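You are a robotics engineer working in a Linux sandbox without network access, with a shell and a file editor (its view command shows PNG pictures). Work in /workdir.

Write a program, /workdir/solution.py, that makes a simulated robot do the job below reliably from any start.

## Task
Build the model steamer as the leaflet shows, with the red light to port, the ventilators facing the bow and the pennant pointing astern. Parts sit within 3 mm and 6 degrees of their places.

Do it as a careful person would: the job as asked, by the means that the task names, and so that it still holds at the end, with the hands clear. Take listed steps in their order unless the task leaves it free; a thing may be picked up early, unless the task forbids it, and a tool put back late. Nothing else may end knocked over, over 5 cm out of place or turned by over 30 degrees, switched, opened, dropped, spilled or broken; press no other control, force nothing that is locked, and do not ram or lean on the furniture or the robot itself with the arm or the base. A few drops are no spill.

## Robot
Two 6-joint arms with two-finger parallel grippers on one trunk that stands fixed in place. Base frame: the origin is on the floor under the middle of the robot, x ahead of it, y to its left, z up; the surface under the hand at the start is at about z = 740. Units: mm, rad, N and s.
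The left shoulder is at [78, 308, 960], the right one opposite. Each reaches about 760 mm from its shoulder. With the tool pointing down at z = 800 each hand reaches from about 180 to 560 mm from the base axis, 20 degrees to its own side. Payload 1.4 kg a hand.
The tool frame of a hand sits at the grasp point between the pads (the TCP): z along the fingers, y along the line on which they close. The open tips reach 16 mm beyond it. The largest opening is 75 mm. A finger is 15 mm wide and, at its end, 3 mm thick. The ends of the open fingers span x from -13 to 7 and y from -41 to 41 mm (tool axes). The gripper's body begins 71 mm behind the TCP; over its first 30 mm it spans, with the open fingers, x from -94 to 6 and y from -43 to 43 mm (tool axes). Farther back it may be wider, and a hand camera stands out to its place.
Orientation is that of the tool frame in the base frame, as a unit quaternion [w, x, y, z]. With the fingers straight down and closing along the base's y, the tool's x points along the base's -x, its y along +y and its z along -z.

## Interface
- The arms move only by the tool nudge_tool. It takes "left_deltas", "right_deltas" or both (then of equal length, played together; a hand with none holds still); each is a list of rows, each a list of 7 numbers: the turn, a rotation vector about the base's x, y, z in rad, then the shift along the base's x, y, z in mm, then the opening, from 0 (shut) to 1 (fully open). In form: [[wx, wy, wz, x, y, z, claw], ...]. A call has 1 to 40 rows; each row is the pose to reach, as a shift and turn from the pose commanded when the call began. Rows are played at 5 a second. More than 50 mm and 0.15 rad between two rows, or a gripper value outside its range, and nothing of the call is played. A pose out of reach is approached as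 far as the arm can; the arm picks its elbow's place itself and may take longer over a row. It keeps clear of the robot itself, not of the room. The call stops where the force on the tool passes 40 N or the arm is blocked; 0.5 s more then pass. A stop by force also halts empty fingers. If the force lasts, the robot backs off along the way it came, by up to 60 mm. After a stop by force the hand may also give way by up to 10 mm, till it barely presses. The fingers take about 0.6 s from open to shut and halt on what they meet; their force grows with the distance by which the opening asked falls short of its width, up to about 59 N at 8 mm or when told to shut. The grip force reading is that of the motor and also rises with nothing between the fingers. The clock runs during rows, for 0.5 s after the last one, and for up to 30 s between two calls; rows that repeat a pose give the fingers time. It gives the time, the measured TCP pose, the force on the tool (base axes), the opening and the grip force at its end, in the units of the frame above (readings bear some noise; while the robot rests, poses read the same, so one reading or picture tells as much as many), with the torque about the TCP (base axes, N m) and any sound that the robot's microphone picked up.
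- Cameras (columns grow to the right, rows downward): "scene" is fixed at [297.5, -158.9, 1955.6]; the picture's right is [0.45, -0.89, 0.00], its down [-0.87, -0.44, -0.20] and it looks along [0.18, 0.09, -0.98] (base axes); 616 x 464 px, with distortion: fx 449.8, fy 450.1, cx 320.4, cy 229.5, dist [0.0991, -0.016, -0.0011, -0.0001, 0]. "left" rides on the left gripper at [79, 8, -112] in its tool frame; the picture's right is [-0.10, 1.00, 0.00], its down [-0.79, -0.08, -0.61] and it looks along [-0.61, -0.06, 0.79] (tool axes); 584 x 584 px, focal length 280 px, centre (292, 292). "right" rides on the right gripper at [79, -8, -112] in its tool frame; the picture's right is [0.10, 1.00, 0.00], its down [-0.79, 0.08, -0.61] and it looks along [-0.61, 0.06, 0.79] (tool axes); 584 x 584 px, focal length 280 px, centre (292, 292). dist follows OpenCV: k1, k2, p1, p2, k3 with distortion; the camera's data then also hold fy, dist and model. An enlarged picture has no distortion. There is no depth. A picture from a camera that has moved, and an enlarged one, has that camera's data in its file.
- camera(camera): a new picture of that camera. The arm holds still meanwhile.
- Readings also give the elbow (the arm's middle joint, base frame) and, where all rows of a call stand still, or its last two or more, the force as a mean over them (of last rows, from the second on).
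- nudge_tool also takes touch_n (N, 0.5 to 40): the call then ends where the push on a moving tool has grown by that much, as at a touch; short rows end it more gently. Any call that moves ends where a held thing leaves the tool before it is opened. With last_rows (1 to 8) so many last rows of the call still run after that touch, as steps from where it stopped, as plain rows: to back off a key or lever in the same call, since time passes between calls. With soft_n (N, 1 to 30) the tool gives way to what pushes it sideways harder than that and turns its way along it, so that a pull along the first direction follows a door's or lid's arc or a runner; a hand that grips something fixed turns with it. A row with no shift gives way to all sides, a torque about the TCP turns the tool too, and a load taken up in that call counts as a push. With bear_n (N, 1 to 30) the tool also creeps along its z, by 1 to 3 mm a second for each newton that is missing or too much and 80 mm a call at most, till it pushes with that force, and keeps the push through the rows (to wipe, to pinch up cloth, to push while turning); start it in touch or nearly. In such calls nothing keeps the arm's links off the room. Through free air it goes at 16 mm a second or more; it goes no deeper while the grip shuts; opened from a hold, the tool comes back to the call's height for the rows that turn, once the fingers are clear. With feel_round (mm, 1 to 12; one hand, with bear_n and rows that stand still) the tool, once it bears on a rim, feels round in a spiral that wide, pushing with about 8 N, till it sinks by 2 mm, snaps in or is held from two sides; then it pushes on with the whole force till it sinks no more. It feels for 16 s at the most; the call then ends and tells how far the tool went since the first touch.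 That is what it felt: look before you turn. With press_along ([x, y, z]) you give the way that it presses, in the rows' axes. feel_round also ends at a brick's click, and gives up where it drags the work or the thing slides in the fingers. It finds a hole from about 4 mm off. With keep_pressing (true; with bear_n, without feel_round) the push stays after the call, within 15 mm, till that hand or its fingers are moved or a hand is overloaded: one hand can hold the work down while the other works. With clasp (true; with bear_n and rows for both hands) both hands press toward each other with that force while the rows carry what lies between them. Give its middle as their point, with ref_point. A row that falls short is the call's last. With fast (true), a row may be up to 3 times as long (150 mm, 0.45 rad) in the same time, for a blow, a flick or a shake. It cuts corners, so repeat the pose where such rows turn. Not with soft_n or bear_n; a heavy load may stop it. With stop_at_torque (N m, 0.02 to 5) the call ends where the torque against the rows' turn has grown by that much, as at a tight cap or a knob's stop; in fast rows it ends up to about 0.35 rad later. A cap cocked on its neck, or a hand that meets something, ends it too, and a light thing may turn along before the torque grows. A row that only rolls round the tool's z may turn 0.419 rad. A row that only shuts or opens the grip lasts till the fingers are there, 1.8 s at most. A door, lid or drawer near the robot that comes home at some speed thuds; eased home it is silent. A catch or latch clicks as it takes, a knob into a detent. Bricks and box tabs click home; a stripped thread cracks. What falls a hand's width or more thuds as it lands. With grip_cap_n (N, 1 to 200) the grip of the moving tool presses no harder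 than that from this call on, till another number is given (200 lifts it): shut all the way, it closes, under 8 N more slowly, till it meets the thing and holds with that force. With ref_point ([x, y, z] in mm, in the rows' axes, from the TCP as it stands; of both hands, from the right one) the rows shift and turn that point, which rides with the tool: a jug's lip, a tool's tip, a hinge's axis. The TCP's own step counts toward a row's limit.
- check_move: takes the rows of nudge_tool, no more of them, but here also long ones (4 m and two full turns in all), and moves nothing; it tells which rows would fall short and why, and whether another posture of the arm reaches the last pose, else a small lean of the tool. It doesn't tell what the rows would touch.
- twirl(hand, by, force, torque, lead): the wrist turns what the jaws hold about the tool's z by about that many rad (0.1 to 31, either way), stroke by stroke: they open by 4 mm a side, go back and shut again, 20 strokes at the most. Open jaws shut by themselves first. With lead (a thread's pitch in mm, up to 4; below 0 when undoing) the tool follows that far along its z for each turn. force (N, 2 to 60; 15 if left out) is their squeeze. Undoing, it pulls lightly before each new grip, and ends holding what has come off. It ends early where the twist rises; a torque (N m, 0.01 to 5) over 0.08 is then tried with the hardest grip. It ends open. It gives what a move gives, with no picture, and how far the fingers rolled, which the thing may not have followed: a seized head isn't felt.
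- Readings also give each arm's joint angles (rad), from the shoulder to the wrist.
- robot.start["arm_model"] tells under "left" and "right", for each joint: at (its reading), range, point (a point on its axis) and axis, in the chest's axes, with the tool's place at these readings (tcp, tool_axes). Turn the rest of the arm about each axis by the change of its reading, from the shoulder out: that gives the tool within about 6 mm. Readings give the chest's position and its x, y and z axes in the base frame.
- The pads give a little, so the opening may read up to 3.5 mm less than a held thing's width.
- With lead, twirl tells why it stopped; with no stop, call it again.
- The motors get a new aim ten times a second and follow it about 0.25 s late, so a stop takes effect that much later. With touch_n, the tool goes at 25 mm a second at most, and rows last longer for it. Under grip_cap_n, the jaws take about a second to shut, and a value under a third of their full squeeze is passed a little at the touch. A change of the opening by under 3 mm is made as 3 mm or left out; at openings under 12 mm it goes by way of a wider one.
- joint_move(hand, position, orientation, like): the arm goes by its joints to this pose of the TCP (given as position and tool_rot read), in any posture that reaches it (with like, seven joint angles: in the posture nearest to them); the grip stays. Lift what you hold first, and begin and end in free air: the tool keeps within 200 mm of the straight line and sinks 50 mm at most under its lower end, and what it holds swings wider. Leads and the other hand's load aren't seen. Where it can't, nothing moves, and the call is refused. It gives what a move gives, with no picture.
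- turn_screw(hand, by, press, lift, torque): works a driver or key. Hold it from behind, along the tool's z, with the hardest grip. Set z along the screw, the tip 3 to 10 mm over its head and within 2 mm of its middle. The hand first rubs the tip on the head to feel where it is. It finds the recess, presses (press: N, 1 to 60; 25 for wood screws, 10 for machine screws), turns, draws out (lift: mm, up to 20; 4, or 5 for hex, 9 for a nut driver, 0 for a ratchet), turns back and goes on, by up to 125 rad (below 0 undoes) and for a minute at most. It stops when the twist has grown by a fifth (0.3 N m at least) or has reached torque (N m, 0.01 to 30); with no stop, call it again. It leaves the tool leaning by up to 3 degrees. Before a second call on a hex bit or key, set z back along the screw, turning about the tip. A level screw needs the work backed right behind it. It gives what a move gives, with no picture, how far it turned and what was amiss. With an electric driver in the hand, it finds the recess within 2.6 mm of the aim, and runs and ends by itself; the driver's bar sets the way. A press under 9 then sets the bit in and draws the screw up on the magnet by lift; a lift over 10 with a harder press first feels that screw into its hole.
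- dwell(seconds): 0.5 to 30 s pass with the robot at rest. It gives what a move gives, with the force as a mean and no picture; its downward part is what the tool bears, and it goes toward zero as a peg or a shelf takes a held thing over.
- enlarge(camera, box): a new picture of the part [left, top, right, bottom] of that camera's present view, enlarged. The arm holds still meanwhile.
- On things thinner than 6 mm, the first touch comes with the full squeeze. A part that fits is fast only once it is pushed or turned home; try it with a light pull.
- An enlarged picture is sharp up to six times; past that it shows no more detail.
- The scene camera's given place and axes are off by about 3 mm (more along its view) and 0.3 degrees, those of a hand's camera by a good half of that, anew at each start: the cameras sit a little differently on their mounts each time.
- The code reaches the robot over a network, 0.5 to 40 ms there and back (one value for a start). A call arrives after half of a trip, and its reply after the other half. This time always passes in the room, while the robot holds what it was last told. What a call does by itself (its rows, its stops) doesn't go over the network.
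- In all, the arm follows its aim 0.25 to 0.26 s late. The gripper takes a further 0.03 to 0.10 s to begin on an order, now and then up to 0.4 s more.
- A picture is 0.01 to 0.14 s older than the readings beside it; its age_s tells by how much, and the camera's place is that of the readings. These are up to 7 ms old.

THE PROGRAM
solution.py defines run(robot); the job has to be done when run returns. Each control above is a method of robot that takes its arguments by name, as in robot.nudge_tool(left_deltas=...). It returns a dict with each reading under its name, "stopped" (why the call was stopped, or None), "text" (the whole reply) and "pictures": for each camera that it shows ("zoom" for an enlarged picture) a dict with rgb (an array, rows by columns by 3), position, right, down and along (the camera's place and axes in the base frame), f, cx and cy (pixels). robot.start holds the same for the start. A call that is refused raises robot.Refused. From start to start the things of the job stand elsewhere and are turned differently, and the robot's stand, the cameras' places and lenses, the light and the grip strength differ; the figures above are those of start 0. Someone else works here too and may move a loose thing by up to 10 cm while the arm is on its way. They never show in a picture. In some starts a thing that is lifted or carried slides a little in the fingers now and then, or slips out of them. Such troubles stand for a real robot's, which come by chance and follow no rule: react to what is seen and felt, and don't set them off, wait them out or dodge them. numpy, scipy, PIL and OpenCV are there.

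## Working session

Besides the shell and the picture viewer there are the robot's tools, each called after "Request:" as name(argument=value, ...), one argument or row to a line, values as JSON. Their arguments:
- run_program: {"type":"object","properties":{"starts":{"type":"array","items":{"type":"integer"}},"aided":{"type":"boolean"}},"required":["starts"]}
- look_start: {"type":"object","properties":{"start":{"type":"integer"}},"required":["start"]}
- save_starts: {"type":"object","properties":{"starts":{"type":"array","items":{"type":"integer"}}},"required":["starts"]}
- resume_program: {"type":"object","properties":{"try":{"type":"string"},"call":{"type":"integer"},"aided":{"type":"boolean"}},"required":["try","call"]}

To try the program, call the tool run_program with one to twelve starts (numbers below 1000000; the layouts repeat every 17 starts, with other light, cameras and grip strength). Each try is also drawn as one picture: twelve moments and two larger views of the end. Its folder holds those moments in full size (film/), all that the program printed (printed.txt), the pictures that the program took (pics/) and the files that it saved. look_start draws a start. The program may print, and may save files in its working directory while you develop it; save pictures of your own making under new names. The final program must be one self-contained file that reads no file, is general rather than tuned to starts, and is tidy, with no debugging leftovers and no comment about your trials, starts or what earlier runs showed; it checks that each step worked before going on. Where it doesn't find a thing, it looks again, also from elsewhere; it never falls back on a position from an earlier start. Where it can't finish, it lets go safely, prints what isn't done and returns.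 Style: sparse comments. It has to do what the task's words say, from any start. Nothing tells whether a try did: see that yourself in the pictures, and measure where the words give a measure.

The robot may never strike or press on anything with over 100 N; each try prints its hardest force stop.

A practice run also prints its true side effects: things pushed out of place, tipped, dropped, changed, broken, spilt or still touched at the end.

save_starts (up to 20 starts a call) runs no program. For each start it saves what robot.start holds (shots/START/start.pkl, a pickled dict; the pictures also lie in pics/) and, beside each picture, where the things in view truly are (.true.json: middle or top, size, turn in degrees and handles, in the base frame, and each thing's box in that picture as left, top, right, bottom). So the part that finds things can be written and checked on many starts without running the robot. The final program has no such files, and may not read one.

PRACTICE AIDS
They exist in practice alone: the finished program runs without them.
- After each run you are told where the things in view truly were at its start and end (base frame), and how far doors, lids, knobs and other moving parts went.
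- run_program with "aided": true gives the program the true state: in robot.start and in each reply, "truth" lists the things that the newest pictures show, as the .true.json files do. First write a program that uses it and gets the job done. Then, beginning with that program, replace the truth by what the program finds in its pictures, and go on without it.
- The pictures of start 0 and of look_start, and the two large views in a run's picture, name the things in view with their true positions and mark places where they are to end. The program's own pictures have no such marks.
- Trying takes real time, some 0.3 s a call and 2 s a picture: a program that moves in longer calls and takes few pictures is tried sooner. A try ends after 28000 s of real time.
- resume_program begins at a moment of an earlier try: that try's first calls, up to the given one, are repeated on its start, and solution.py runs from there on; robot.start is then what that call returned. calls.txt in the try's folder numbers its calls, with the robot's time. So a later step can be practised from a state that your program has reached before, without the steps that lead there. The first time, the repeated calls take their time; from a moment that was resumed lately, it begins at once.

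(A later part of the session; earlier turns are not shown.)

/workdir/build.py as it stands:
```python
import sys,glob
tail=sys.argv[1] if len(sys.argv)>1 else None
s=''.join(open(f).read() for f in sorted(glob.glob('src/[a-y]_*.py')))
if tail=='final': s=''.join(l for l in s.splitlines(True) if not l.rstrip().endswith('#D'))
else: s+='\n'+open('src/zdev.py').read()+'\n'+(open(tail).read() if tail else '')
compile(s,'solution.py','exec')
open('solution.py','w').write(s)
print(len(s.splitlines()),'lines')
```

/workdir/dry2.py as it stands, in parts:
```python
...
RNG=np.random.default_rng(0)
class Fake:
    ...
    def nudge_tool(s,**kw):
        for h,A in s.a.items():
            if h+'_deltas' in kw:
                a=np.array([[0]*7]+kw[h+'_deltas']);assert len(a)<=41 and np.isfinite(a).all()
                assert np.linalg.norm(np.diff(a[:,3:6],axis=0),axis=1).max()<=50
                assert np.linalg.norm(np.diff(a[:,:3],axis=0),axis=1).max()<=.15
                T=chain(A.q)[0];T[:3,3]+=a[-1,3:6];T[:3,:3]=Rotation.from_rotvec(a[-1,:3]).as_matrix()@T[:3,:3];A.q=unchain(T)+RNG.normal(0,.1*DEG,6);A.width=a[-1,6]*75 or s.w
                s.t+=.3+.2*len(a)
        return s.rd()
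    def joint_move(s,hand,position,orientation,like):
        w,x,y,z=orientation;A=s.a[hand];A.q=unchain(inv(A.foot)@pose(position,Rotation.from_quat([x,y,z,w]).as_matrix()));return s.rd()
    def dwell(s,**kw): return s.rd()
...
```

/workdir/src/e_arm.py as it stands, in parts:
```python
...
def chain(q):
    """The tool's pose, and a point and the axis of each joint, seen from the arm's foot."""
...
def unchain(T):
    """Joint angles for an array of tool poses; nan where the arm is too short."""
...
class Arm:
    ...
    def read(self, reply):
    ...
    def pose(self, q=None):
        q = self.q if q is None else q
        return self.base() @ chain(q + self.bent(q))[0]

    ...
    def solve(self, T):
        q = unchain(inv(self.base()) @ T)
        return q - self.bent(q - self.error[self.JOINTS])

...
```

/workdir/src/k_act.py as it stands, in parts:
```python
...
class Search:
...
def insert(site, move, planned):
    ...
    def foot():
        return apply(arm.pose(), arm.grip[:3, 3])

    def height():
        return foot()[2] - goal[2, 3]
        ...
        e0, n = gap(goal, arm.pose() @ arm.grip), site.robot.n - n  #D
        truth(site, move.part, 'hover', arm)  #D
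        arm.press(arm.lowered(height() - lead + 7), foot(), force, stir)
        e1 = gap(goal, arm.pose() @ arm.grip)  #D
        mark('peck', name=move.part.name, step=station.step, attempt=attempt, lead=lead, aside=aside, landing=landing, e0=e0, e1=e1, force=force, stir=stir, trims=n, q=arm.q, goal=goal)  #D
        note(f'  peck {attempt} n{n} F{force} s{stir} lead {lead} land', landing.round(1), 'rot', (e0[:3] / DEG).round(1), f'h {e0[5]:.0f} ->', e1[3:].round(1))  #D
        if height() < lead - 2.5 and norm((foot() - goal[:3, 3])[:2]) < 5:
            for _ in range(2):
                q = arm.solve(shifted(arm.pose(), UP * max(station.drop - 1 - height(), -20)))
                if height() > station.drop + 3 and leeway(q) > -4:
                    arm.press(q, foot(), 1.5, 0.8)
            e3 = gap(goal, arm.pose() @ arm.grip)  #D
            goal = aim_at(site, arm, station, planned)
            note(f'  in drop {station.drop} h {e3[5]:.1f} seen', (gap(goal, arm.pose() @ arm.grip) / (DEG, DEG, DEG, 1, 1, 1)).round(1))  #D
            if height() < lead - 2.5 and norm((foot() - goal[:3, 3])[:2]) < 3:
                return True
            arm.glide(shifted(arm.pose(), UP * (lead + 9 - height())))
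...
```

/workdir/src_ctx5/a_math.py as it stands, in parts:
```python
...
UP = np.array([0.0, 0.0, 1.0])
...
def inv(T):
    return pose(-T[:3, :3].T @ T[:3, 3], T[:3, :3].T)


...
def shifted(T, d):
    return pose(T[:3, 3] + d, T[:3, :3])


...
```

```bash
cd /workdir; export OMP_NUM_THREADS=1 OPENBLAS_NUM_THREADS=1; python3 - <<'E'
s=open('dry2.py').read()
s=s.replace("T=chain(A.q)[0];T[:3,3]+=a[-1,3:6]","T=chain(A.aim)[0];T[:3,3]+=a[-1,3:6]").replace("A.q=unchain(T)+RNG","A.aim=unchain(T);A.q=A.aim+RNG").replace("A=s.a[hand];A.q=unchain","A=s.a[hand];A.q=A.aim=unchain")
open('dry2.py','w').write(s)
s=open('src/k_act.py').read()
s=s.replace("q = arm.solve(shifted(arm.pose(), UP * max(station.drop - 1 - height(), -20)))","q = arm.solve(pose(foot() + UP * max(station.drop - 1 - height(), -20), goal[:3, :3]) @ inv(arm.grip))")
open('src/k_act.py','w').write(s)
E
python3 dry2.py 0 6 | cut -c1-150 | tail -22; python3 build.py
```

```text
STEP 1 n 28 hold r w11 t36>36 ln0 e67/67 fr20/20 c1
  peck 0 n2 F2.5 s0.0 lead 11.5 land [ 0.5 -0.3] rot [-0.2 -0.2 -0.1] h 19 -> [-0.8 -1.   3.8]
  in drop 0.0 h -0.5 seen [ 0.1  0.1 -0.3 -0.7 -2.3 -0.5]
STEP 2 n 36 pick l w30 t18>18 ln0 e64/81 fr20/20 c6 ->[-105. -120.    0.]t0
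STEP 2 n 42 hold l w31 t18>18 ln0 e81/81 fr20/20 c0 ->[-105. -120.    0.]t0
STEP 2 n 47 pick r w30 t36>36 ln0 e96/73 fr12/20 c1
STEP 2 n 55 hold r w31 t36>36 ln0 e73/73 fr20/20 c1
  peck 0 n2 F2.5 s0.0 lead 10 land [-0.1  0.5] rot [ 0.5  0.1 -0.4] h 17 -> [-0.8 -0.6  1.3]
  in drop 5 h 1.3 seen [-0.2  1.5 -0.5 -0.8 -0.6  1.3]
STEP 3 n 62 pick l w26 t60>60 ln0 e80/68 fr20/20 c6
STEP 3 n 68 hold l w27 t60>60 ln0 e68/68 fr20/20 c3
  peck 0 n6 F2.5 s1.6 lead 16 land [ 0.1 -0.2] rot [ 0.9 -0.7 -0.8] h 23 -> [-0.8  0.5  7.7]
  in drop 0.0 h -2.5 seen [ 0.   0.2  0.1 -2.  -0.3 -2.5]
STEP 4 n 80 pick l w20 t52>52 ln24 e130/50 fr16/8 c18
STEP 4 n 85 hold l w21 t52>52 ln24 e50/50 fr8/8 c8
  peck 0 n2 F2.5 s1.6 lead 7 land [-0.5  0.2] rot [-0.2 -0.1 -0.6] h 14 -> [-1.   1.3 -0.8]
  in drop 2 h -0.8 seen [ 0.2  1.2 -0.6 -1.   1.3 -0.8]
STEP 5 n 92 pick r w66 t42>42 ln0 e116/76 fr18/12 c4
STEP 5 n 98 hold r w67 t42>42 ln0 e76/76 fr12/12 c2
  peck 0 n1 F2.5 s0.8 lead 7 land [0.3 0.5] rot [ 0.2 -0.4  0.1] h 17 -> [-1.1 -0.6 -2.5]
  in drop 2 h -2.5 seen [-1.1  1.4 -0.  -1.1 -0.6 -2.5]
104 284.2000000000002
2260 lines
```

Request:
run_program(
  starts=[0,1,2,4,5,7,8,9,10,12,14,16],
  aided=true,
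)

```text
start 0: the program did not end by itself; ended at 53 s after 43 calls; force stops 0; side effects: none; picture: runs/016_start0/film.png
truly, at the start (base frame, mm): long saloon middle [384.0, 247.0, 764.0], turned 47.0 degrees; boat deck middle [440.0, -360.0, 768.0], turned -90.0 degrees; wheelhouse middle [539.0, 388.0, 759.0], turned 3.0 degrees; stern cabin middle [466.0, 117.0, 761.0], turned 74.0 degrees; funnel middle [626.0, 358.0, 774.0], turned -105.0 degrees; brass binnacle middle [561.0, 220.0, 760.0], turned 176.0 degrees; capstan middle [641.0, 214.0, 759.0], turned 83.0 degrees; red side light middle [640.0, -380.0, 759.0], turned -72.0 degrees; cowl ventilator middle [534.0, -374.0, 772.0], turned -53.0 degrees; lifeboat middle [396.0, 19.0, 761.0], turned -101.0 degrees; hatch cover middle [353.0, 111.0, 758.0], turned 10.0 degrees; green side light middle [545.0, -484.0, 749.0], turned 107.0 degrees; cowl ventilator middle [531.0, -442.0, 772.0], turned 147.0 degrees; lifeboat middle [408.0, -158.0, 761.0], turned -180.0 degrees; hatch cover middle [368.0, -57.0, 758.0], turned -83.0 degrees; foremast middle [340.0, -310.0, 826.0], turned -90.0 degrees
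truly, at the end (base frame, mm): long saloon middle [384.0, 247.0, 764.0], turned 47.0 degrees; boat deck middle [440.0, -360.0, 768.0], turned -90.0 degrees; wheelhouse middle [539.0, 388.0, 759.0], turned 3.0 degrees; stern cabin middle [466.0, 117.0, 761.0], turned 74.0 degrees; funnel middle [626.0, 358.0, 774.0], turned -105.0 degrees; brass binnacle middle [561.0, 220.0, 760.0], turned 176.0 degrees; capstan middle [641.0, 214.0, 759.0], turned 83.0 degrees; red side light middle [640.0, -380.0, 759.0], turned -72.0 degrees; cowl ventilator middle [534.0, -374.0, 772.0], turned -53.0 degrees; lifeboat middle [396.0, 19.0, 761.0], turned -101.0 degrees; hatch cover middle [353.0, 111.0, 758.0], turned 10.0 degrees; green side light middle [545.0, -484.0, 749.0], turned 107.0 degrees; cowl ventilator middle [531.0, -442.0, 772.0], turned 147.0 degrees; hatch cover middle [368.0, -57.0, 758.0], turned -83.0 degrees; foremast middle [340.0, -310.0, 826.0], turned -90.0 degrees; mainmast middle [340.0, -360.0, 822.0], turned -90.0 degrees

start 1: the program did not end by itself; ended at 57 s after 44 calls; force stops 0; side effects: none; picture: runs/016_start1/film.png
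truly, at the start (base frame, mm): long saloon middle [360.0, 255.0, 764.0], turned -90.0 degrees; boat deck middle [440.0, -310.0, 768.0], turned -90.0 degrees; wheelhouse middle [400.0, 397.0, 759.0], turned -159.0 degrees; stern cabin middle [445.0, 235.0, 761.0], turned -90.0 degrees; funnel middle [633.0, 397.0, 774.0], turned -130.0 degrees; brass binnacle middle [319.0, 86.0, 760.0], turned 112.0 degrees; capstan middle [466.0, 167.0, 759.0], turned -66.0 degrees; red side light middle [446.0, -136.0, 759.0], turned 146.0 degrees; cowl ventilator middle [587.0, -303.0, 772.0], turned 96.0 degrees; lifeboat middle [380.0, 133.0, 761.0], turned -52.0 degrees; hatch cover middle [468.0, -82.0, 758.0], turned -69.0 degrees; green side light middle [565.0, -456.0, 749.0], turned 94.0 degrees; cowl ventilator middle [597.0, -373.0, 772.0], turned 1.0 degrees; lifeboat middle [380.0, 40.0, 761.0], turned 102.0 degrees; hatch cover middle [324.0, -94.0, 758.0], turned -39.0 degrees; foremast middle [340.0, -260.0, 826.0], turned -90.0 degrees
truly, at the end (base frame, mm): long saloon middle [360.0, 255.0, 764.0], turned -90.0 degrees; boat deck middle [440.0, -310.0, 768.0], turned -90.0 degrees; wheelhouse middle [400.0, 397.0, 759.0], turned -159.0 degrees; stern cabin middle [445.0, 235.0, 761.0], turned -90.0 degrees; funnel middle [633.0, 397.0, 774.0], turned -130.0 degrees; brass binnacle middle [319.0, 86.0, 760.0], turned 112.0 degrees; capstan middle [466.0, 167.0, 759.0], turned -66.0 degrees; red side light middle [446.0, -136.0, 759.0], turned 146.0 degrees; cowl ventilator middle [587.0, -303.0, 772.0], turned 96.0 degrees; lifeboat middle [380.0, 133.0, 761.0], turned -52.0 degrees; hatch cover middle [468.0, -82.0, 758.0], turned -69.0 degrees; green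 side light middle [565.0, -456.0, 749.0], turned 94.0 degrees; cowl ventilator middle [597.0, -373.0, 772.0], turned 1.0 degrees; lifeboat middle [380.0, 40.0, 761.0], turned 102.0 degrees; hatch cover middle [324.0, -94.0, 758.0], turned -39.0 degrees; foremast middle [340.0, -260.0, 826.0], turned -90.0 degrees

start 2: the simulator could not run this start; take another

start 4: the simulator could not run this start; take another

start 5: the program did not end by itself; ended at 57 s after 44 calls; force stops 0; side effects: none; picture: runs/016_start5/film.png
truly, at the start (base frame, mm): long saloon middle [360.0, 305.0, 764.0], turned -90.0 degrees; boat deck middle [435.0, -289.0, 768.0], turned 74.0 degrees; wheelhouse middle [448.0, 443.0, 759.0], turned -63.0 degrees; stern cabin middle [486.0, 214.0, 761.0], turned -174.0 degrees; funnel middle [735.0, 339.0, 774.0], turned -31.0 degrees; brass binnacle middle [424.0, 240.0, 760.0], turned -28.0 degrees; capstan middle [637.0, 275.0, 759.0], turned 49.0 degrees; red side light middle [463.0, -149.0, 759.0], turned -122.0 degrees; cowl ventilator middle [547.0, -277.0, 772.0], turned -36.0 degrees; lifeboat middle [387.0, 131.0, 761.0], turned 135.0 degrees; hatch cover middle [427.0, -67.0, 758.0], turned 139.0 degrees; green side light middle [668.0, -407.0, 749.0], turned 66.0 degrees; cowl ventilator middle [604.0, -336.0, 772.0], turned -148.0 degrees; lifeboat middle [361.0, 0.0, 761.0], turned 173.0 degrees; hatch cover middle [614.0, -241.0, 758.0], turned -149.0 degrees; foremast middle [340.0, -210.0, 826.0], turned -90.0 degrees
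truly, at the end (base frame, mm): long saloon middle [360.0, 305.0, 764.0], turned -90.0 degrees; boat deck middle [435.0, -289.0, 768.0], turned 74.0 degrees; wheelhouse middle [448.0, 443.0, 759.0], turned -63.0 degrees; stern cabin middle [486.0, 214.0, 761.0], turned -174.0 degrees; funnel middle [735.0, 339.0, 774.0], turned -31.0 degrees; capstan middle [637.0, 275.0, 759.0], turned 49.0 degrees; red side light middle [463.0, -149.0, 759.0], turned -122.0 degrees; cowl ventilator middle [547.0, -277.0, 772.0], turned -36.0 degrees; hatch cover middle [427.0, -67.0, 758.0], turned 139.0 degrees; green side light middle [668.0, -407.0, 749.0], turned 66.0 degrees; cowl ventilator middle [604.0, -336.0, 772.0], turned -148.0 degrees; lifeboat middle [361.0, 0.0, 761.0], turned 173.0 degrees; hatch cover middle [614.0, -241.0, 758.0], turned -149.0 degrees; foremast middle [340.0, -210.0, 826.0], turned -90.0 degrees; mainmast middle [340.0, -260.0, 822.0], turned -90.0 degrees; flagstaff middle [340.0, -327.0, 790.0], turned 90.0 degrees

start 7: the program did not end by itself; ended at 56 s after 44 calls; force stops 0; side effects: none; picture: runs/016_start7/film.png
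truly, at the start (base frame, mm): long saloon middle [360.0, 205.0, 764.0], turned -90.0 degrees; boat deck middle [440.0, -360.0, 768.0], turned -90.0 degrees; wheelhouse middle [561.0, 315.0, 765.0], turned -60.0 degrees; stern cabin middle [365.0, 47.0, 761.0], turned 155.0 degrees; funnel middle [447.0, 368.0, 774.0], turned -19.0 degrees; brass binnacle middle [469.0, 113.0, 760.0], turned -38.0 degrees; capstan middle [426.0, 138.0, 759.0], turned -103.0 degrees; red side light middle [661.0, -383.0, 746.0], turned 92.0 degrees; cowl ventilator middle [588.0, -350.0, 772.0], turned -87.0 degrees; lifeboat middle [363.0, -239.0, 761.0], turned 4.0 degrees; hatch cover middle [452.0, -228.0, 758.0], turned 121.0 degrees; green side light middle [495.0, -545.0, 749.0], turned 53.0 degrees; cowl ventilator middle [537.0, -415.0, 772.0], turned -180.0 degrees; lifeboat middle [339.0, -161.0, 761.0], turned 157.0 degrees; hatch cover middle [451.0, -135.0, 758.0], turned -75.0 degrees; foremast middle [340.0, -310.0, 826.0], turned -90.0 degrees
truly, at the end (base frame, mm): long saloon middle [360.0, 205.0, 764.0], turned -90.0 degrees; boat deck middle [440.0, -360.0, 768.0], turned -90.0 degrees; wheelhouse middle [561.0, 315.0, 765.0], turned -60.0 degrees; stern cabin middle [365.0, 47.0, 761.0], turned 155.0 degrees; funnel middle [447.0, 368.0, 774.0], turned -19.0 degrees; brass binnacle middle [469.0, 113.0, 760.0], turned -38.0 degrees; capstan middle [426.0, 138.0, 759.0], turned -103.0 degrees; red side light middle [661.0, -383.0, 746.0], turned 92.0 degrees; cowl ventilator middle [588.0, -350.0, 772.0], turned -87.0 degrees; lifeboat middle [363.0, -239.0, 761.0], turned 4.0 degrees; hatch cover middle [452.0, -228.0, 758.0], turned 121.0 degrees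; green side light middle [495.0, -545.0, 749.0], turned 53.0 degrees; cowl ventilator middle [537.0, -415.0, 772.0], turned -180.0 degrees; lifeboat middle [339.0, -161.0, 761.0], turned 157.0 degrees; hatch cover middle [451.0, -135.0, 758.0], turned -75.0 degrees; foremast middle [340.0, -310.0, 826.0], turned -90.0 degrees

start 8: the simulator could not run this start; take another

start 9: the simulator could not run this start; take another

start 10: the simulator could not run this start; take another

start 12: the simulator could not run this start; take another

start 14: the simulator could not run this start; take another

start 16: the simulator could not run this start; take another
```

```bash
cd /workdir; ls -d runs/016*; for d in runs/016*; do echo $d; ls $d | tr '\n' ' '; tail -3 $d/printed.txt 2>/dev/null | cut -c1-200; tail -2 $d/notes.txt 2>/dev/null | cut -c1-150; tail -1 $d/calls.txt; done; free -m; nproc; cat /sys/fs/cgroup/memory.max /sys/fs/cgroup/memory.peak /sys/fs/cgroup/memory.events 2>/dev/null; dmesg 2>/dev/null | tail -5; ps aux --sort=-rss | head -8 | cut -c1-200; df -h /workdir /tmp | cat
```

```text
runs/016_start0
runs/016_start1
runs/016_start10
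runs/016_start12
runs/016_start14
runs/016_start16
runs/016_start2
runs/016_start4
runs/016_start5
runs/016_start7
runs/016_start8
runs/016_start9
runs/016_start0
calls.txt film film.png notes.txt pics printed.txt solution.py fingers left 0.83 [-1.18 -1.73  1.37]
fingers right 0.82 [ 1.17  0.37 -1.7 ]
43 53.0 s enlarge
runs/016_start1
calls.txt film film.png notes.txt pics printed.txt solution.py fingers left 0.84 [ 2.5   0.55 -2.34]
fingers right 0.68 [-0.78 -0.15  2.4 ]
44 57.3 s nudge_tool
runs/016_start10
notes.txt pics printed.txt solution.py survey: missing []
STEP 0 n 44 pick saloon l w59 t32>32 ln-12 e119/60 fr11/20 c7
runs/016_start12
notes.txt pics printed.txt solution.py survey: missing []
STEP 0 n 44 pick saloon l w56 t42>48 ln0 e86/100 fr13/20 c25 ->[  87. -173.   75.]t90
runs/016_start14
notes.txt pics printed.txt solution.py fingers left 0.87 [-0.96 -1.31  1.16]
fingers right 0.82 [ 1.43  1.66 -0.46]
runs/016_start16
notes.txt pics printed.txt solution.py    truth-belief survey stern cabin [-1.3 -2.1  3.6] dyaw -0 tilt 0/2 at [-262. -151.   11.]
STEP 0 n 44 pick saloon r w58 t31>31 ln-6 e88/70 fr20/20 c3
runs/016_start2
notes.txt pics printed.txt solution.py survey: missing []
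STEP 0 n 44 pick saloon r w59 t45>43 ln-12 e79/65 fr16/20 c7
runs/016_start4
notes.txt pics printed.txt solution.py    truth-belief survey ventilator [-0.6 -0.1 -0.1] dyaw 52 tilt 0/1 at [358. -24.  22.]
STEP 0 n 44 pick saloon l w59 t29>32 ln-12 e123/62 fr20/20 c7
runs/016_start5
calls.txt film film.png notes.txt pics printed.txt solution.py fingers left 0.82 [-0.7  -1.39 -0.59]
fingers right 0.79 [ 1.64 -0.3   0.14]
44 57.2 s nudge_tool
runs/016_start7
calls.txt film film.png notes.txt pics printed.txt solution.py fingers left 0.82 [ 0.88 -0.3   0.97]
fingers right 0.76 [ 0.79 -0.09 -0.87]
44 55.9 s nudge_tool
runs/016_start8
notes.txt pics printed.txt solution.py survey: missing []
STEP 0 n 44 pick saloon l w56 t24>66 ln-0 e112/116 fr20/20 c23 ->[-106. -240.   75.]t90
runs/016_start9
notes.txt pics printed.txt solution.py fingers left 0.8 [-0.69  0.01  0.17]
fingers right 0.8 [ 0.12 -0.24  0.64]
               total        used        free      shared  buff/cache   available
Mem:            3984         290        3790          13          56        3694
Swap:              0           0           0
2
USER       PID %CPU %MEM    VSZ   RSS TTY      STAT START   TIME COMMAND
root         1  0.3  0.3  66136 13980 ?        S<Ll 00:12   1:39 /process_api --firecracker-init --addr 0.0.0.0:2024 --max-ws-buffer-size 32768 --block-local-connections --log-vsock-port 5002 --contro
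agent    11452  0.0  0.1   7112  4236 ?        R    07:34   0:00 ps aux --sort=-rss
agent    11358  0.0  0.0   6260  3484 ?        S    07:34   0:00 bash /dev/fd/3
agent      449  0.0  0.0   6260  3476 ?        Ss   00:12   0:00 bash /dev/fd/3
agent    11454  0.0  0.0   7696  3344 ?        S    07:34   0:00 cut -c1-200
agent    11453  0.0  0.0   7696  3328 ?        S    07:34   0:00 head -8
Filesystem      Size  Used Avail Use% Mounted on
/dev/vda        252G  3.1G   79G   4% /
/dev/vda        252G  3.1G   79G   4% /tail: cannot open 'runs/016_start10/calls.txt' for reading: No such file or directory
tail: cannot open 'runs/016_start12/calls.txt' for reading: No such file or directory
tail: cannot open 'runs/016_start14/calls.txt' for reading: No such file or directory
tail: cannot open 'runs/016_start16/calls.txt' for reading: No such file or directory
tail: cannot open 'runs/016_start2/calls.txt' for reading: No such file or directory
tail: cannot open 'runs/016_start4/calls.txt' for reading: No such file or directory
tail: cannot open 'runs/016_start8/calls.txt' for reading: No such file or directory
tail: cannot open 'runs/016_start9/calls.txt' for reading: No such file or directory
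```

```bash
cd /workdir && ls && wc -l src/*.py && free -m && nproc
```

```text
ba.py
build.py
cal0.pkl
cal1.pkl
cal2.pkl
colours.pkl
ctl.py
dev.py
dry.py
dry2.py
e1.py
e2.py
e3.py
e4.py
e5.py
fake.py
finger.pkl
k0_old.py
lib0.py
lint.py
log.pkl
mkviews.py
mont.py
notes.txt
o1.txt
o2.txt
out.pkl
par.json
pics
pmodels.py
runs
shots
solution.py
src
src_ctx3
src_ctx4
src_ctx5
start0
t1.py
t10.py
t11.py
t12.py
t13.py
t14.py
t15.py
t16.py
t17.py
t18.py
t19.py
t2.py
t20.py
t21.py
t22.py
t23.py
t24.py
t25.py
t26.py
t27.py
t28.py
t29.py
t3.py
t30.py
t31.py
t32.py
t33.py
t34.py
t35.py
t36.py
t37.py
t38.py
t39.py
t4.py
t40.py
t41.py
t42.py
t43.py
t44.py
t45.py
t46.py
t47.py
t48.py
t49.py
t5.py
t50.py
t51.py
t52.py
t53.py
t54.py
t6.py
t7.py
t8.py
t9.py
truth.pkl
v
views
x1.py
x2.py
x3.py
x4.py
    94 src/a_math.py
   110 src/b_shape.py
   215 src/c_kit.py
   207 src/d_see.py
   275 src/e_arm.py
   176 src/f_hand.py
   129 src/g_site.py
   101 src/h_find.py
   185 src/i_search.py
   262 src/j_plan.py
   275 src/k_act.py
   165 src/l_job.py
    64 src/zdev.py
  2258 total
               total        used        free      shared  buff/cache   available
Mem:            3984         289        3791          13          57        3695
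Swap:              0           0           0
2
```

```bash
cd /workdir && cat src/a_math.py src/b_shape.py src/c_kit.py
```

```text
"""Builds the model steamer: finds the parts by fitting their shapes to pictures, then sets them by sight."""
import itertools
import math

import cv2
import numpy as np
from scipy.spatial import ConvexHull
from scipy.spatial.transform import Rotation

# ---------------------------------------------------------------- poses

DEG = math.pi / 180
UP = np.array([0.0, 0.0, 1.0])
norm = np.linalg.norm


def rx(a):
    c, s = math.cos(a), math.sin(a)
    return np.array([[1, 0, 0], [0, c, -s], [0, s, c]])


def ry(a):
    c, s = math.cos(a), math.sin(a)
    return np.array([[c, 0, s], [0, 1, 0], [-s, 0, c]])


def rz(a):
    c, s = math.cos(a), math.sin(a)
    return np.array([[c, -s, 0], [s, c, 0], [0, 0, 1]])


def rotmat(w):
    return cv2.Rodrigues(np.array(w, float))[0]


def rotvec(R):
    return Rotation.from_matrix(R).as_rotvec()


def pose(p=(0, 0, 0), R=None):
    T = np.eye(4)
    T[:3, 3] = p
    if R is not None:
        T[:3, :3] = R
    return T


def inv(T):
    return pose(-T[:3, :3].T @ T[:3, 3], T[:3, :3].T)


def apply(T, P):
    return np.asarray(P, float) @ T[:3, :3].T + T[:3, 3]


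def shifted(T, d):
    return pose(T[:3, 3] + d, T[:3, :3])


def twist(x, pivot):
    """The motion that turns by x[:3] about the pivot and shifts by x[3:]."""
    R = rotmat(x[:3])
    return pose(pivot - R @ pivot + x[3:], R)


def gap(A, B):
    """Turn and shift, in the outer axes, that take pose A to pose B."""
    return np.r_[rotvec(B[:3, :3] @ A[:3, :3].T), B[:3, 3] - A[:3, 3]]


def motion(move, pivot):
    """The inverse of twist."""
    return gap(pose(pivot), move @ pose(pivot))


def unit(v):
    return v / max(norm(v), 1e-9)


def wrap(a):
    return (a + math.pi) % (2 * math.pi) - math.pi


def thinned(points, cell):
    return points[np.unique(np.floor(points / cell), axis=0, return_index=True)[1]]


def yaw_of(T):
    return math.atan2(T[1, 0], T[0, 0])


def tilt_of(T):
    return math.acos(max(-1.0, min(1.0, T[2, 2])))


# ---------------------------------------------------------------- shapes made of convex solids


def box(x0, x1, y0, y1, z0, z1):
    return np.array(list(itertools.product((x0, x1), (y0, y1), (z0, z1))), float)


def block(lx, ly, z0, z1, x=0.0, y=0.0):
    return box(x - lx / 2, x + lx / 2, y - ly / 2, y + ly / 2, z0, z1)


def lathe(profile, x=0.0, y=0.0, n=32):
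    a = np.arange(n) * 2 * math.pi / n
    return np.array([(x + r * math.cos(t), y + r * math.sin(t), z) for r, z in profile for t in a])


def rod(r, z0, z1, x=0.0, y=0.0, n=32):
    return lathe([(r, z0), (r, z1)], x, y, n)


def mirrored(rows):
    return np.array([(x, s * y, z) for x, y, z in rows for s in (1, -1)], float)


# Usual log(red / green), log(blue / green) and log brightness of each colour, and how much they vary.
COLOURS = {
    'white': ((0.03, -0.09, 5.1), (0.07, 0.08, 0.45)), 'grey': ((-0.07, 0.01, 4.55), (0.06, 0.06, 0.35)),
    'dark': ((0.02, -0.1, 3.7), (0.11, 0.15, 0.55)), 'blue': ((-0.45, 0.37, 4.2), (0.2, 0.13, 0.55)),
    'brass': ((0.13, -0.92, 3.9), (0.16, 0.27, 0.7)), 'brown': ((0.38, -0.33, 4.24), (0.08, 0.08, 0.3)),
    'green': ((-0.65, -0.68, 4.1), (0.35, 0.18, 0.5)), 'orange': ((0.55, -0.5, 4.6), (0.11, 0.14, 0.3)),
    'red': ((1.05, -0.36, 3.9), (0.33, 0.2, 0.5)), 'teak': ((0.42, -0.54, 3.8), (0.12, 0.14, 0.4)),
    'yellow': ((0.24, -0.66, 4.6), (0.08, 0.14, 0.45)), 'wood': ((0.15, -0.31, 4.95), (0.06, 0.08, 0.3)),
    'shade': ((0.2, -0.39, 4.55), (0.06, 0.07, 0.3)), 'glare': ((0.06, -0.19, 5.42), (0.05, 0.06, 0.13)),
    'mat': ((-0.26, -0.17, 4.0), (0.07, 0.06, 0.4)),
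}


class Shape:
    """Convex solids (points, colour), with samples along their edges and on their faces."""

    def __init__(self, solids, step=1.0):
        self.solids = [np.asarray(points, float) for points, _ in solids]
        self.points = np.vstack(self.solids)
        self.low, self.high = self.points.min(0), self.points.max(0)
        self.centre = (self.low + self.high) / 2
        self.radius = norm(self.points - self.centre, axis=1).max()
        hulls = [ConvexHull(points) for points in self.solids]
        self.planes = [np.unique(h.equations.round(5), axis=0) for h in hulls]
        self.boxes = np.array([(points.min(0), points.max(0)) for points in self.solids])
        rng = np.random.default_rng(0)
        edges, faces, first = [], [], 0
        for k, (hull, (points, colour)) in enumerate(zip(hulls, solids)):
            normals = hull.equations[:, :3]
            for i, corners in enumerate(hull.simplices):
                for c, j in enumerate(hull.neighbors[i]):
                    if j > i and normals[i] @ normals[j] < 0.99999:
                        a, b = np.delete(corners, c)
                        length = norm(points[a] - points[b])
                        n = max(1, round(length / step))
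                        edges += [(first + a, first + b, (m + 0.5) / n, length / n, *normals[i], *normals[j])
                                  for m in range(n) if length > 0.3]
                tri = points[corners]
                area = norm(np.cross(tri[1] - tri[0], tri[2] - tri[0])) / 2
                n = int(area / (2 * step) ** 2 + rng.random())
                faces += [(*p, *normals[i], k) for p in rng.dirichlet((1, 1, 1), n) @ tri]
            first += len(points)
        edges, faces = rng.permutation(np.array(edges)), rng.permutation(np.array(faces))
        self.ends, self.share, self.length = edges[:, :2].astype(int), edges[:, 2:3], edges[:, 3]
        self.n1, self.n2 = edges[:, 4:7], edges[:, 7:10]
        a, b = self.points[self.ends[:, 0]], self.points[self.ends[:, 1]]
        self.edge, self.along = a + (b - a) * self.share, (b - a) / norm(b - a, axis=1)[:, None]
        self.crease = (self.n1 * self.n2).sum(1) < math.cos(33 * DEG)
        faces = faces[self.distance(faces[:, :3] + 0.06 * faces[:, 3:6]) > 0.03]
        self.skin, self.skin_normal = faces[:, :3], faces[:, 3:6]
        self.skin_colour = np.array([list(COLOURS).index(solids[int(k)][1]) for k in faces[:, 6]])
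        self.patch = (2 * step) ** 2

    def distance(self, P, reach=10.0):
        """About how far points lie outside the shape, up to reach."""
        out = np.full(len(P), float(reach))
        for planes, (low, high) in zip(self.planes, self.boxes):
            near = np.flatnonzero(((P > low - reach) & (P < high + reach)).all(1))
            if len(near):
                Q = P[near]
                boxed = norm(np.maximum(np.maximum(low - Q, Q - high), 0), axis=1)
                d = (Q @ planes[:, :3].T + planes[:, 3]).max(1)
                out[near] = np.minimum(out[near], np.where(d > 0, np.maximum(d, boxed), d))
        return out

    def hides(self, eye, P, margin=0.0):
        """Which points the shape hides from the eye."""
        hidden = np.zeros(len(P), bool)
        rays = P - eye
        reach = norm(rays, axis=1)
        rays = rays / reach[:, None]
        middles = self.boxes.mean(1) - eye
        radii = norm(self.boxes[:, 1] - self.boxes[:, 0], axis=1) / 2 + margin
        ahead = rays @ middles.T
        close = ((middles ** 2).sum(1) - ahead ** 2 < radii ** 2) & (ahead - radii < reach[:, None])
        for k in np.flatnonzero(close.any(0)):
            i, planes = np.flatnonzero(close[:, k] & ~hidden), self.planes[k]
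            slope = rays[i] @ planes[:, :3].T
            slope[np.abs(slope) < 1e-9] = 1e-9
            t = (margin - planes[:, :3] @ eye - planes[:, 3]) / slope
            enter = np.where(slope < 0, t, 0).max(1)
            leave = np.where(slope > 0, t, np.inf).min(1)
            hidden[i] = enter < np.minimum(leave - 0.05, reach[i] - 0.4)
        return hidden


# ---------------------------------------------------------------- the kit
# Ship axes: x to the bow, y to port, z up from the mat. A part's origin is the middle of its foot.

MAT_TOP, MAT_THICK, MAIN_DECK = 750.0, 10.0, 84.6
MAT = (-378.9, 378.9, -264.0, 63.6)
TABLE = (-594.0, 594.0, -289.0, 494.0)
SHEER = [(-220, 0.01), (-218, 10.7), (-212, 20.7), (-200, 31.5), (-185, 39.6), (-160, 47.2), (-130, 50.1), (60, 50.1),
         (100, 48.0), (130, 42.6), (160, 33.1), (185, 21.8), (205, 10.2), (220.2, 0.01)]
RACK_HOLES = {'foremast': (230, -240, 0), 'mainmast': (280, -240, 0), 'flagstaff': (330, -240, 0)}
BIG = ('boat deck', 'saloon', *RACK_HOLES)


def peg(x, y, z, r, h, bevel=1.2):
    return lathe([(r, z), (r, z + h - bevel), (r - bevel, z + h)], x, y, 20), 'wood'


def hole(r, z, x=0.0, y=0.0):
    return rod(r, z - 0.1, z + 0.1, x, y, 24), 'dark'


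def slipway():
    """What stands fast: the hull on its stand, the mat and the rack."""
    z = MAIN_DECK
    return [(mirrored([(x, y, h) for x, y in SHEER for h in (z, z - 6.4)]), 'wood'),
            hole(2.95, z, -208), hole(4.9, z, -148), hole(4.9, z, 145),
            (block(27, 38, z, z + 6.6, -118), 'brown'), (block(27, 38, z, z + 6.6, 108), 'brown'),
            peg(-35, 0, z, 2.6, 39.5), peg(25, 0, z, 2.6, 39.5), peg(178, 0, z, 2.8, 10.3),
            peg(-178, 12, z, 2.3, 8.3), peg(-178, -12, z, 2.3, 8.3),
            (block(317, 87.6, 0, 11.3), 'dark'), (box(*MAT, -1, 0), 'mat'), (box(210, 350, -255, -225, 0, 20), 'wood')]


def trim():
    """The bits that stand fast and have neither the table's colour nor the mat's."""
    rim = [(mirrored([(x, y + 1, MAIN_DECK - h) for x, y in SHEER for h in (6, 7)]), 'dark')]
    return rim + slipway()[:-2] + slipway()[-1:]


def belly():
    rows = [(x * k, y * k * k, z) for x, y in SHEER for k, z in ((0.995, 76), (0.98, 52))]
    return [(mirrored(rows + [(-170, 10, 22), (185, 2, 22), (-120, 30, 24), (100, 30, 24)]), 'dark')]


def easel():
    return [(np.array([(x, y, z) for x in (105, 560) for y, z in ((140, -10), (295, 295), (340, -10))], float), 'white')]


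def saloon():
    windows = [(block(9.7, 0.4, 12.2, 20.8, 20 * k, y), 'dark') for k in range(-3, 4) for y in (28, -28)]
    return [(block(150, 56, 0, 28), 'white'), hole(3.05, 28, 30), hole(3.05, 28, -30), *windows]


def boat_deck():
    pegs = ((-61, 38, 2.1, 7), (-33, 38, 2.1, 7), (22, 38, 3.1, 10), (72, 41, 2.6, 8), (63, 12, 2.6, 10))
    return [(block(170, 98, 0, 4.7), 'brown'), (box(-66, 36, -13, 13, 4.7, 19.7), 'white'), peg(14, 0, 19.7, 5, 16, 1.5),
            *[(block(11.7, 15.8, 19.6, 19.9, x), 'dark') for x in (-52, -34, -16)],
            *[peg(x, s * y, 4.7, r, h) for x, y, r, h in pegs for s in (1, -1)]]


def wheelhouse():
    return [(block(29.8, 43.8, 0, 28), 'teak'), (block(29.8, 43.8, 28, 30), 'white'), peg(0, 0, 30, 2.9, 8),
            *[(block(0.4, 10, 14.7, 24, x, y), 'dark') for x in (14.9, -14.9) for y in (-13, 0, 13)],
            *[(block(18.2, 0.4, 14.7, 24, 0, y), 'dark') for y in (21.9, -21.9)]]


def cabin():
    ports = [(rod(2.8, y - 0.2, y + 0.2, 0, 11.6, 20)[:, [0, 2, 1]], 'dark') for y in (21.9, -21.9)]
    return [(block(27.9, 43.8, 0, 20.1), 'white'), (block(27.9, 43.8, 20.1, 22), 'grey'), *ports]


def hatch():
    return [(block(34, 45.9, 0, 15.7), 'grey'), *[(block(2.1, 45, 15.6, 16, x), 'dark') for x in (8, -8)]]


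def funnel():
    bands = (0, 35.7, 41, 50.7, 56, 67.9)
    return [(rod(12.9, a, b), c) for a, b, c in zip(bands, bands[1:], ('dark', 'white', 'red', 'white', 'dark'))]


def binnacle():
    return [(lathe([(7.45, 0), (7.45, 12.8), (7.0, 15.6), (6.0, 17.9), (4.1, 19.8), (0.5, 20)]), 'brass')]


def capstan():
    return [(lathe([(9, 0), (9, 3.3), (6, 9)]), 'blue'), (rod(6.5, 3, 14), 'blue'), (rod(11, 14, 18.9), 'blue')]


def side_light(colour):
    return [(rod(6.45, 0, 3), 'brass'), (lathe([(6.45, 3), (6.45, 14.9), (3.05, 19)]), colour)]


def barrel():
    return [(rod(9, 0, 16), 'white'), (rod(3.6, -0.1, 16.1), 'dark')]


def ventilator():
    ahead = pose((0, 0, 35), ry(math.pi / 2))
    cowl = lathe([(3, -7.1), (7.4, -2.2), (8.95, 8)])
    return [(rod(6.3, 0, 31.2), 'yellow'), (apply(ahead, cowl), 'yellow'), (apply(ahead, rod(8.85, 7.9, 8.2)), 'red')]


def lifeboat():
    def ring(z, beam, length):
        lines = ((0, 10.1), (10, 9.45), (19, 7.8), (26, 5.4), (30.5, 3), (33, 0.3))
        return [(s * x * length / 33, y * beam, z) for x, y in lines for s in (1, -1)]
    ridge = [(s * x, 0.4, z) for x, z in ((10, 22.6), (30.5, 21)) for s in (1, -1)]
    return [(block(41.7, 12.8, 0, 9.9), 'teak'), (mirrored(ring(18.8, 1, 33) + ridge), 'orange'),
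            (mirrored(ring(18.8, 1, 33) + ring(12.7, 0.92, 31.3) + ring(7.8, 0.57, 26.5)), 'white')]


def foremast():
    return [(lathe([(3.4, 0), (4.9, 1.5), (5.1, 105)]), 'yellow'), (rod(7.05, 105, 108), 'yellow'),
            (lathe([(3.6, 108), (3.6, 151.5), (2.1, 153)]), 'yellow')]


def mainmast():
    return [(lathe([(3.3, 0), (4.8, 1.5), (4.8, 99.7)]), 'teak'), (lathe([(4.8, 99.7), (2.9, 145)]), 'dark')]


def flagstaff():
    return [(lathe([(2.1, 0), (3.1, 1), (3.1, 80)]), 'white'),
            (mirrored([(3.1, 0.7, 58.4), (3.1, 0.7, 78), (36, 0.7, 68)]), 'red')]


class Kind:
    """A sort of part: its shape, the turns that leave it the same, its ways of lying and where to pinch it."""

    def __init__(self, solids, order, step, pinch_at, pinch_turns=(0,), leans=(0,), pegs_apart=0.0, widest=68.0):
        self.shape, self.round, self.pegs_apart, self.widest = Shape(solids, step), order > 2, pegs_apart, widest
        self.same = np.array([pose(R=rz(2 * math.pi * k / order)) for k in range(order)])
        self.pinch_at, self.pinch_turns, self.leans = np.array(pinch_at, float), pinch_turns, leans
        volumes = [ConvexHull(points).volume for points in self.shape.solids]
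        self.mass_centre = np.average(self.shape.boxes.mean(1), 0, volumes)
        self.rests = self.find_rests()
        surface = np.vstack([self.shape.points, self.shape.edge, self.shape.skin])
        self.rim = thinned(surface, self.shape.radius / 3.5)

    def apart(self, T, others):
        """About how far the part's ends would move from one pose to each of the others."""
        centre = self.shape.centre
        shift = norm(others[:, :3, :3] @ centre + others[:, :3, 3] - apply(T, centre), axis=1)
        turn = norm(others[:, :3, 2] - T[:3, 2], axis=1)
        if not self.round:
            turn += norm(others[:, None, :3, 0] - self.same[:, :3, 0] @ T[:3, :3].T, axis=2).min(1)
        return shift + turn * self.shape.radius

    def tipping(self, rest):
        """How far the part can be tilted from a way of lying and still rock back."""
        points = (self.shape.points - self.mass_centre) @ rest[:3, :3].T
        foot = points[points[:, 2] < points[:, 2].min() + 0.1]
        return min(math.atan2((foot @ rz(k * math.pi / 8)[0]).max(), -foot[0, 2]) for k in range(16))

    def find_rests(self):
        """The poses in which it lies still on a level top, upright first."""
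        points, rests, downs = self.shape.points - self.mass_centre, [np.eye(4)], [-UP]
        facets = ConvexHull(points).equations
        for *down, depth in facets[np.argsort(-facets[:, 3])]:
            R = Rotation.align_vectors([-UP], [down])[0].as_matrix()
            rocked = [rz(k * math.pi / 4) @ (0.16, 0, -1) @ R for k in range(8)]
            steady = min((points @ unit(d)).max() for d in rocked) > -depth - 0.03
            if steady and (self.same[:, :3, :3] @ down @ np.transpose(downs)).max() < 0.9:
                downs.append(down)
                rests.append(pose((*-(R @ self.mass_centre)[:2], -(self.shape.points @ R[2]).min()), R))
        return rests


def make_kinds():
    def axis(*heights):
        return [(0, 0, z) for z in heights]

    def leans(most, step):
        return range(-most, most + 1, step)
    square, around = (0, 90), range(0, 360, 15)
    return {
        'saloon': Kind(saloon(), 2, 1.5, [(x, 0, z) for x in (-30, 0, 30) for z in (14, 18)], (0,), leans(30, 6), 60),
        'boat deck': Kind(boat_deck(), 1, 1.2, [(14, 0, 28), (14, 0, 31), (-50, 0, 14), (-15, 0, 14), (22, 0, 14)], around, leans(15, 15), 60, 28),
        'funnel': Kind(funnel(), 24, 0.8, axis(25, 36, 48, 58)),
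        'wheelhouse': Kind(wheelhouse(), 2, 0.7, axis(15, 20, 24), square, leans(18, 6), 24),
        'lifeboat': Kind(lifeboat(), 2, 0.7, axis(13, 15, 17), square, leans(40, 8), 28),
        'ventilator': Kind(ventilator(), 1, 0.5, axis(14, 20, 34), around, leans(16, 16)),
        'binnacle': Kind(binnacle(), 24, 0.4, axis(7, 9.5, 12)),
        'green light': Kind(side_light('green'), 24, 0.4, axis(7, 9.5, 12), (0,), leans(16, 8)),
        'red light': Kind(side_light('red'), 48, 0.4, axis(7, 9.5, 12), (0,), leans(16, 8)),
        'capstan': Kind(capstan(), 24, 0.5, axis(12, 16)),
        'stern cabin': Kind(cabin(), 2, 0.7, axis(11, 14, 17), square, leans(18, 6), 24),
        'hatch cover': Kind(hatch(), 2, 0.7, axis(8, 10, 12), square, leans(24, 6), 40),
        'flagstaff': Kind(flagstaff(), 1, 0.5, axis(36, 46, 72), around, widest=7),
        'mainmast': Kind(mainmast(), 24, 0.7, axis(42, 55, 70, 90)),
        'foremast': Kind(foremast(), 24, 0.7, axis(42, 55, 70, 90, 130)),
        'lamp': Kind(barrel(), 24, 0.4, axis(7, 9.5, 12)),
    }


# The leaflet's order: the part, what carries it, its place there, its turn, and how far it slides home.
LEAFLET = [
    ('saloon', None, (-5, 0, MAIN_DECK), 0, 39.5),
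    ('boat deck', None, (-5, 0, MAIN_DECK + 28), 0, 11.5),
    ('wheelhouse', 'boat deck', (63, 0, 4.7), 0, 10),
    ('funnel', 'boat deck', (14, 0, 19.7), 0, 16),
    ('lifeboat', 'boat deck', (-47, 38, 4.7), 0, 7),
    ('lifeboat', 'boat deck', (-47, -38, 4.7), 0, 7),
    ('ventilator', 'boat deck', (22, 38, 4.7), 0, 10),
    ('ventilator', 'boat deck', (22, -38, 4.7), 0, 10),
    ('red light', 'boat deck', (72, 41, 4.7), 0, 8),
    ('green light', 'boat deck', (72, -41, 4.7), 0, 8),
    ('binnacle', 'wheelhouse', (0, 0, 30), 0, 8),
    ('capstan', None, (178, 0, MAIN_DECK), 0, 10.3),
    ('hatch cover', None, (-118, 0, MAIN_DECK), 0, 6.6),
    ('hatch cover', None, (108, 0, MAIN_DECK), 0, 6.6),
    ('stern cabin', None, (-178, 0, MAIN_DECK), 0, 8.3),
    ('foremast', None, (145, 0, MAIN_DECK - 20), 0, 20),
    ('mainmast', None, (-148, 0, MAIN_DECK - 20), 0, 20),
    ('flagstaff', None, (-208, 0, MAIN_DECK - 16), 180, 16),
    ('lamp', 'foremast', (0, 0, 108), 0, 45),
]
```

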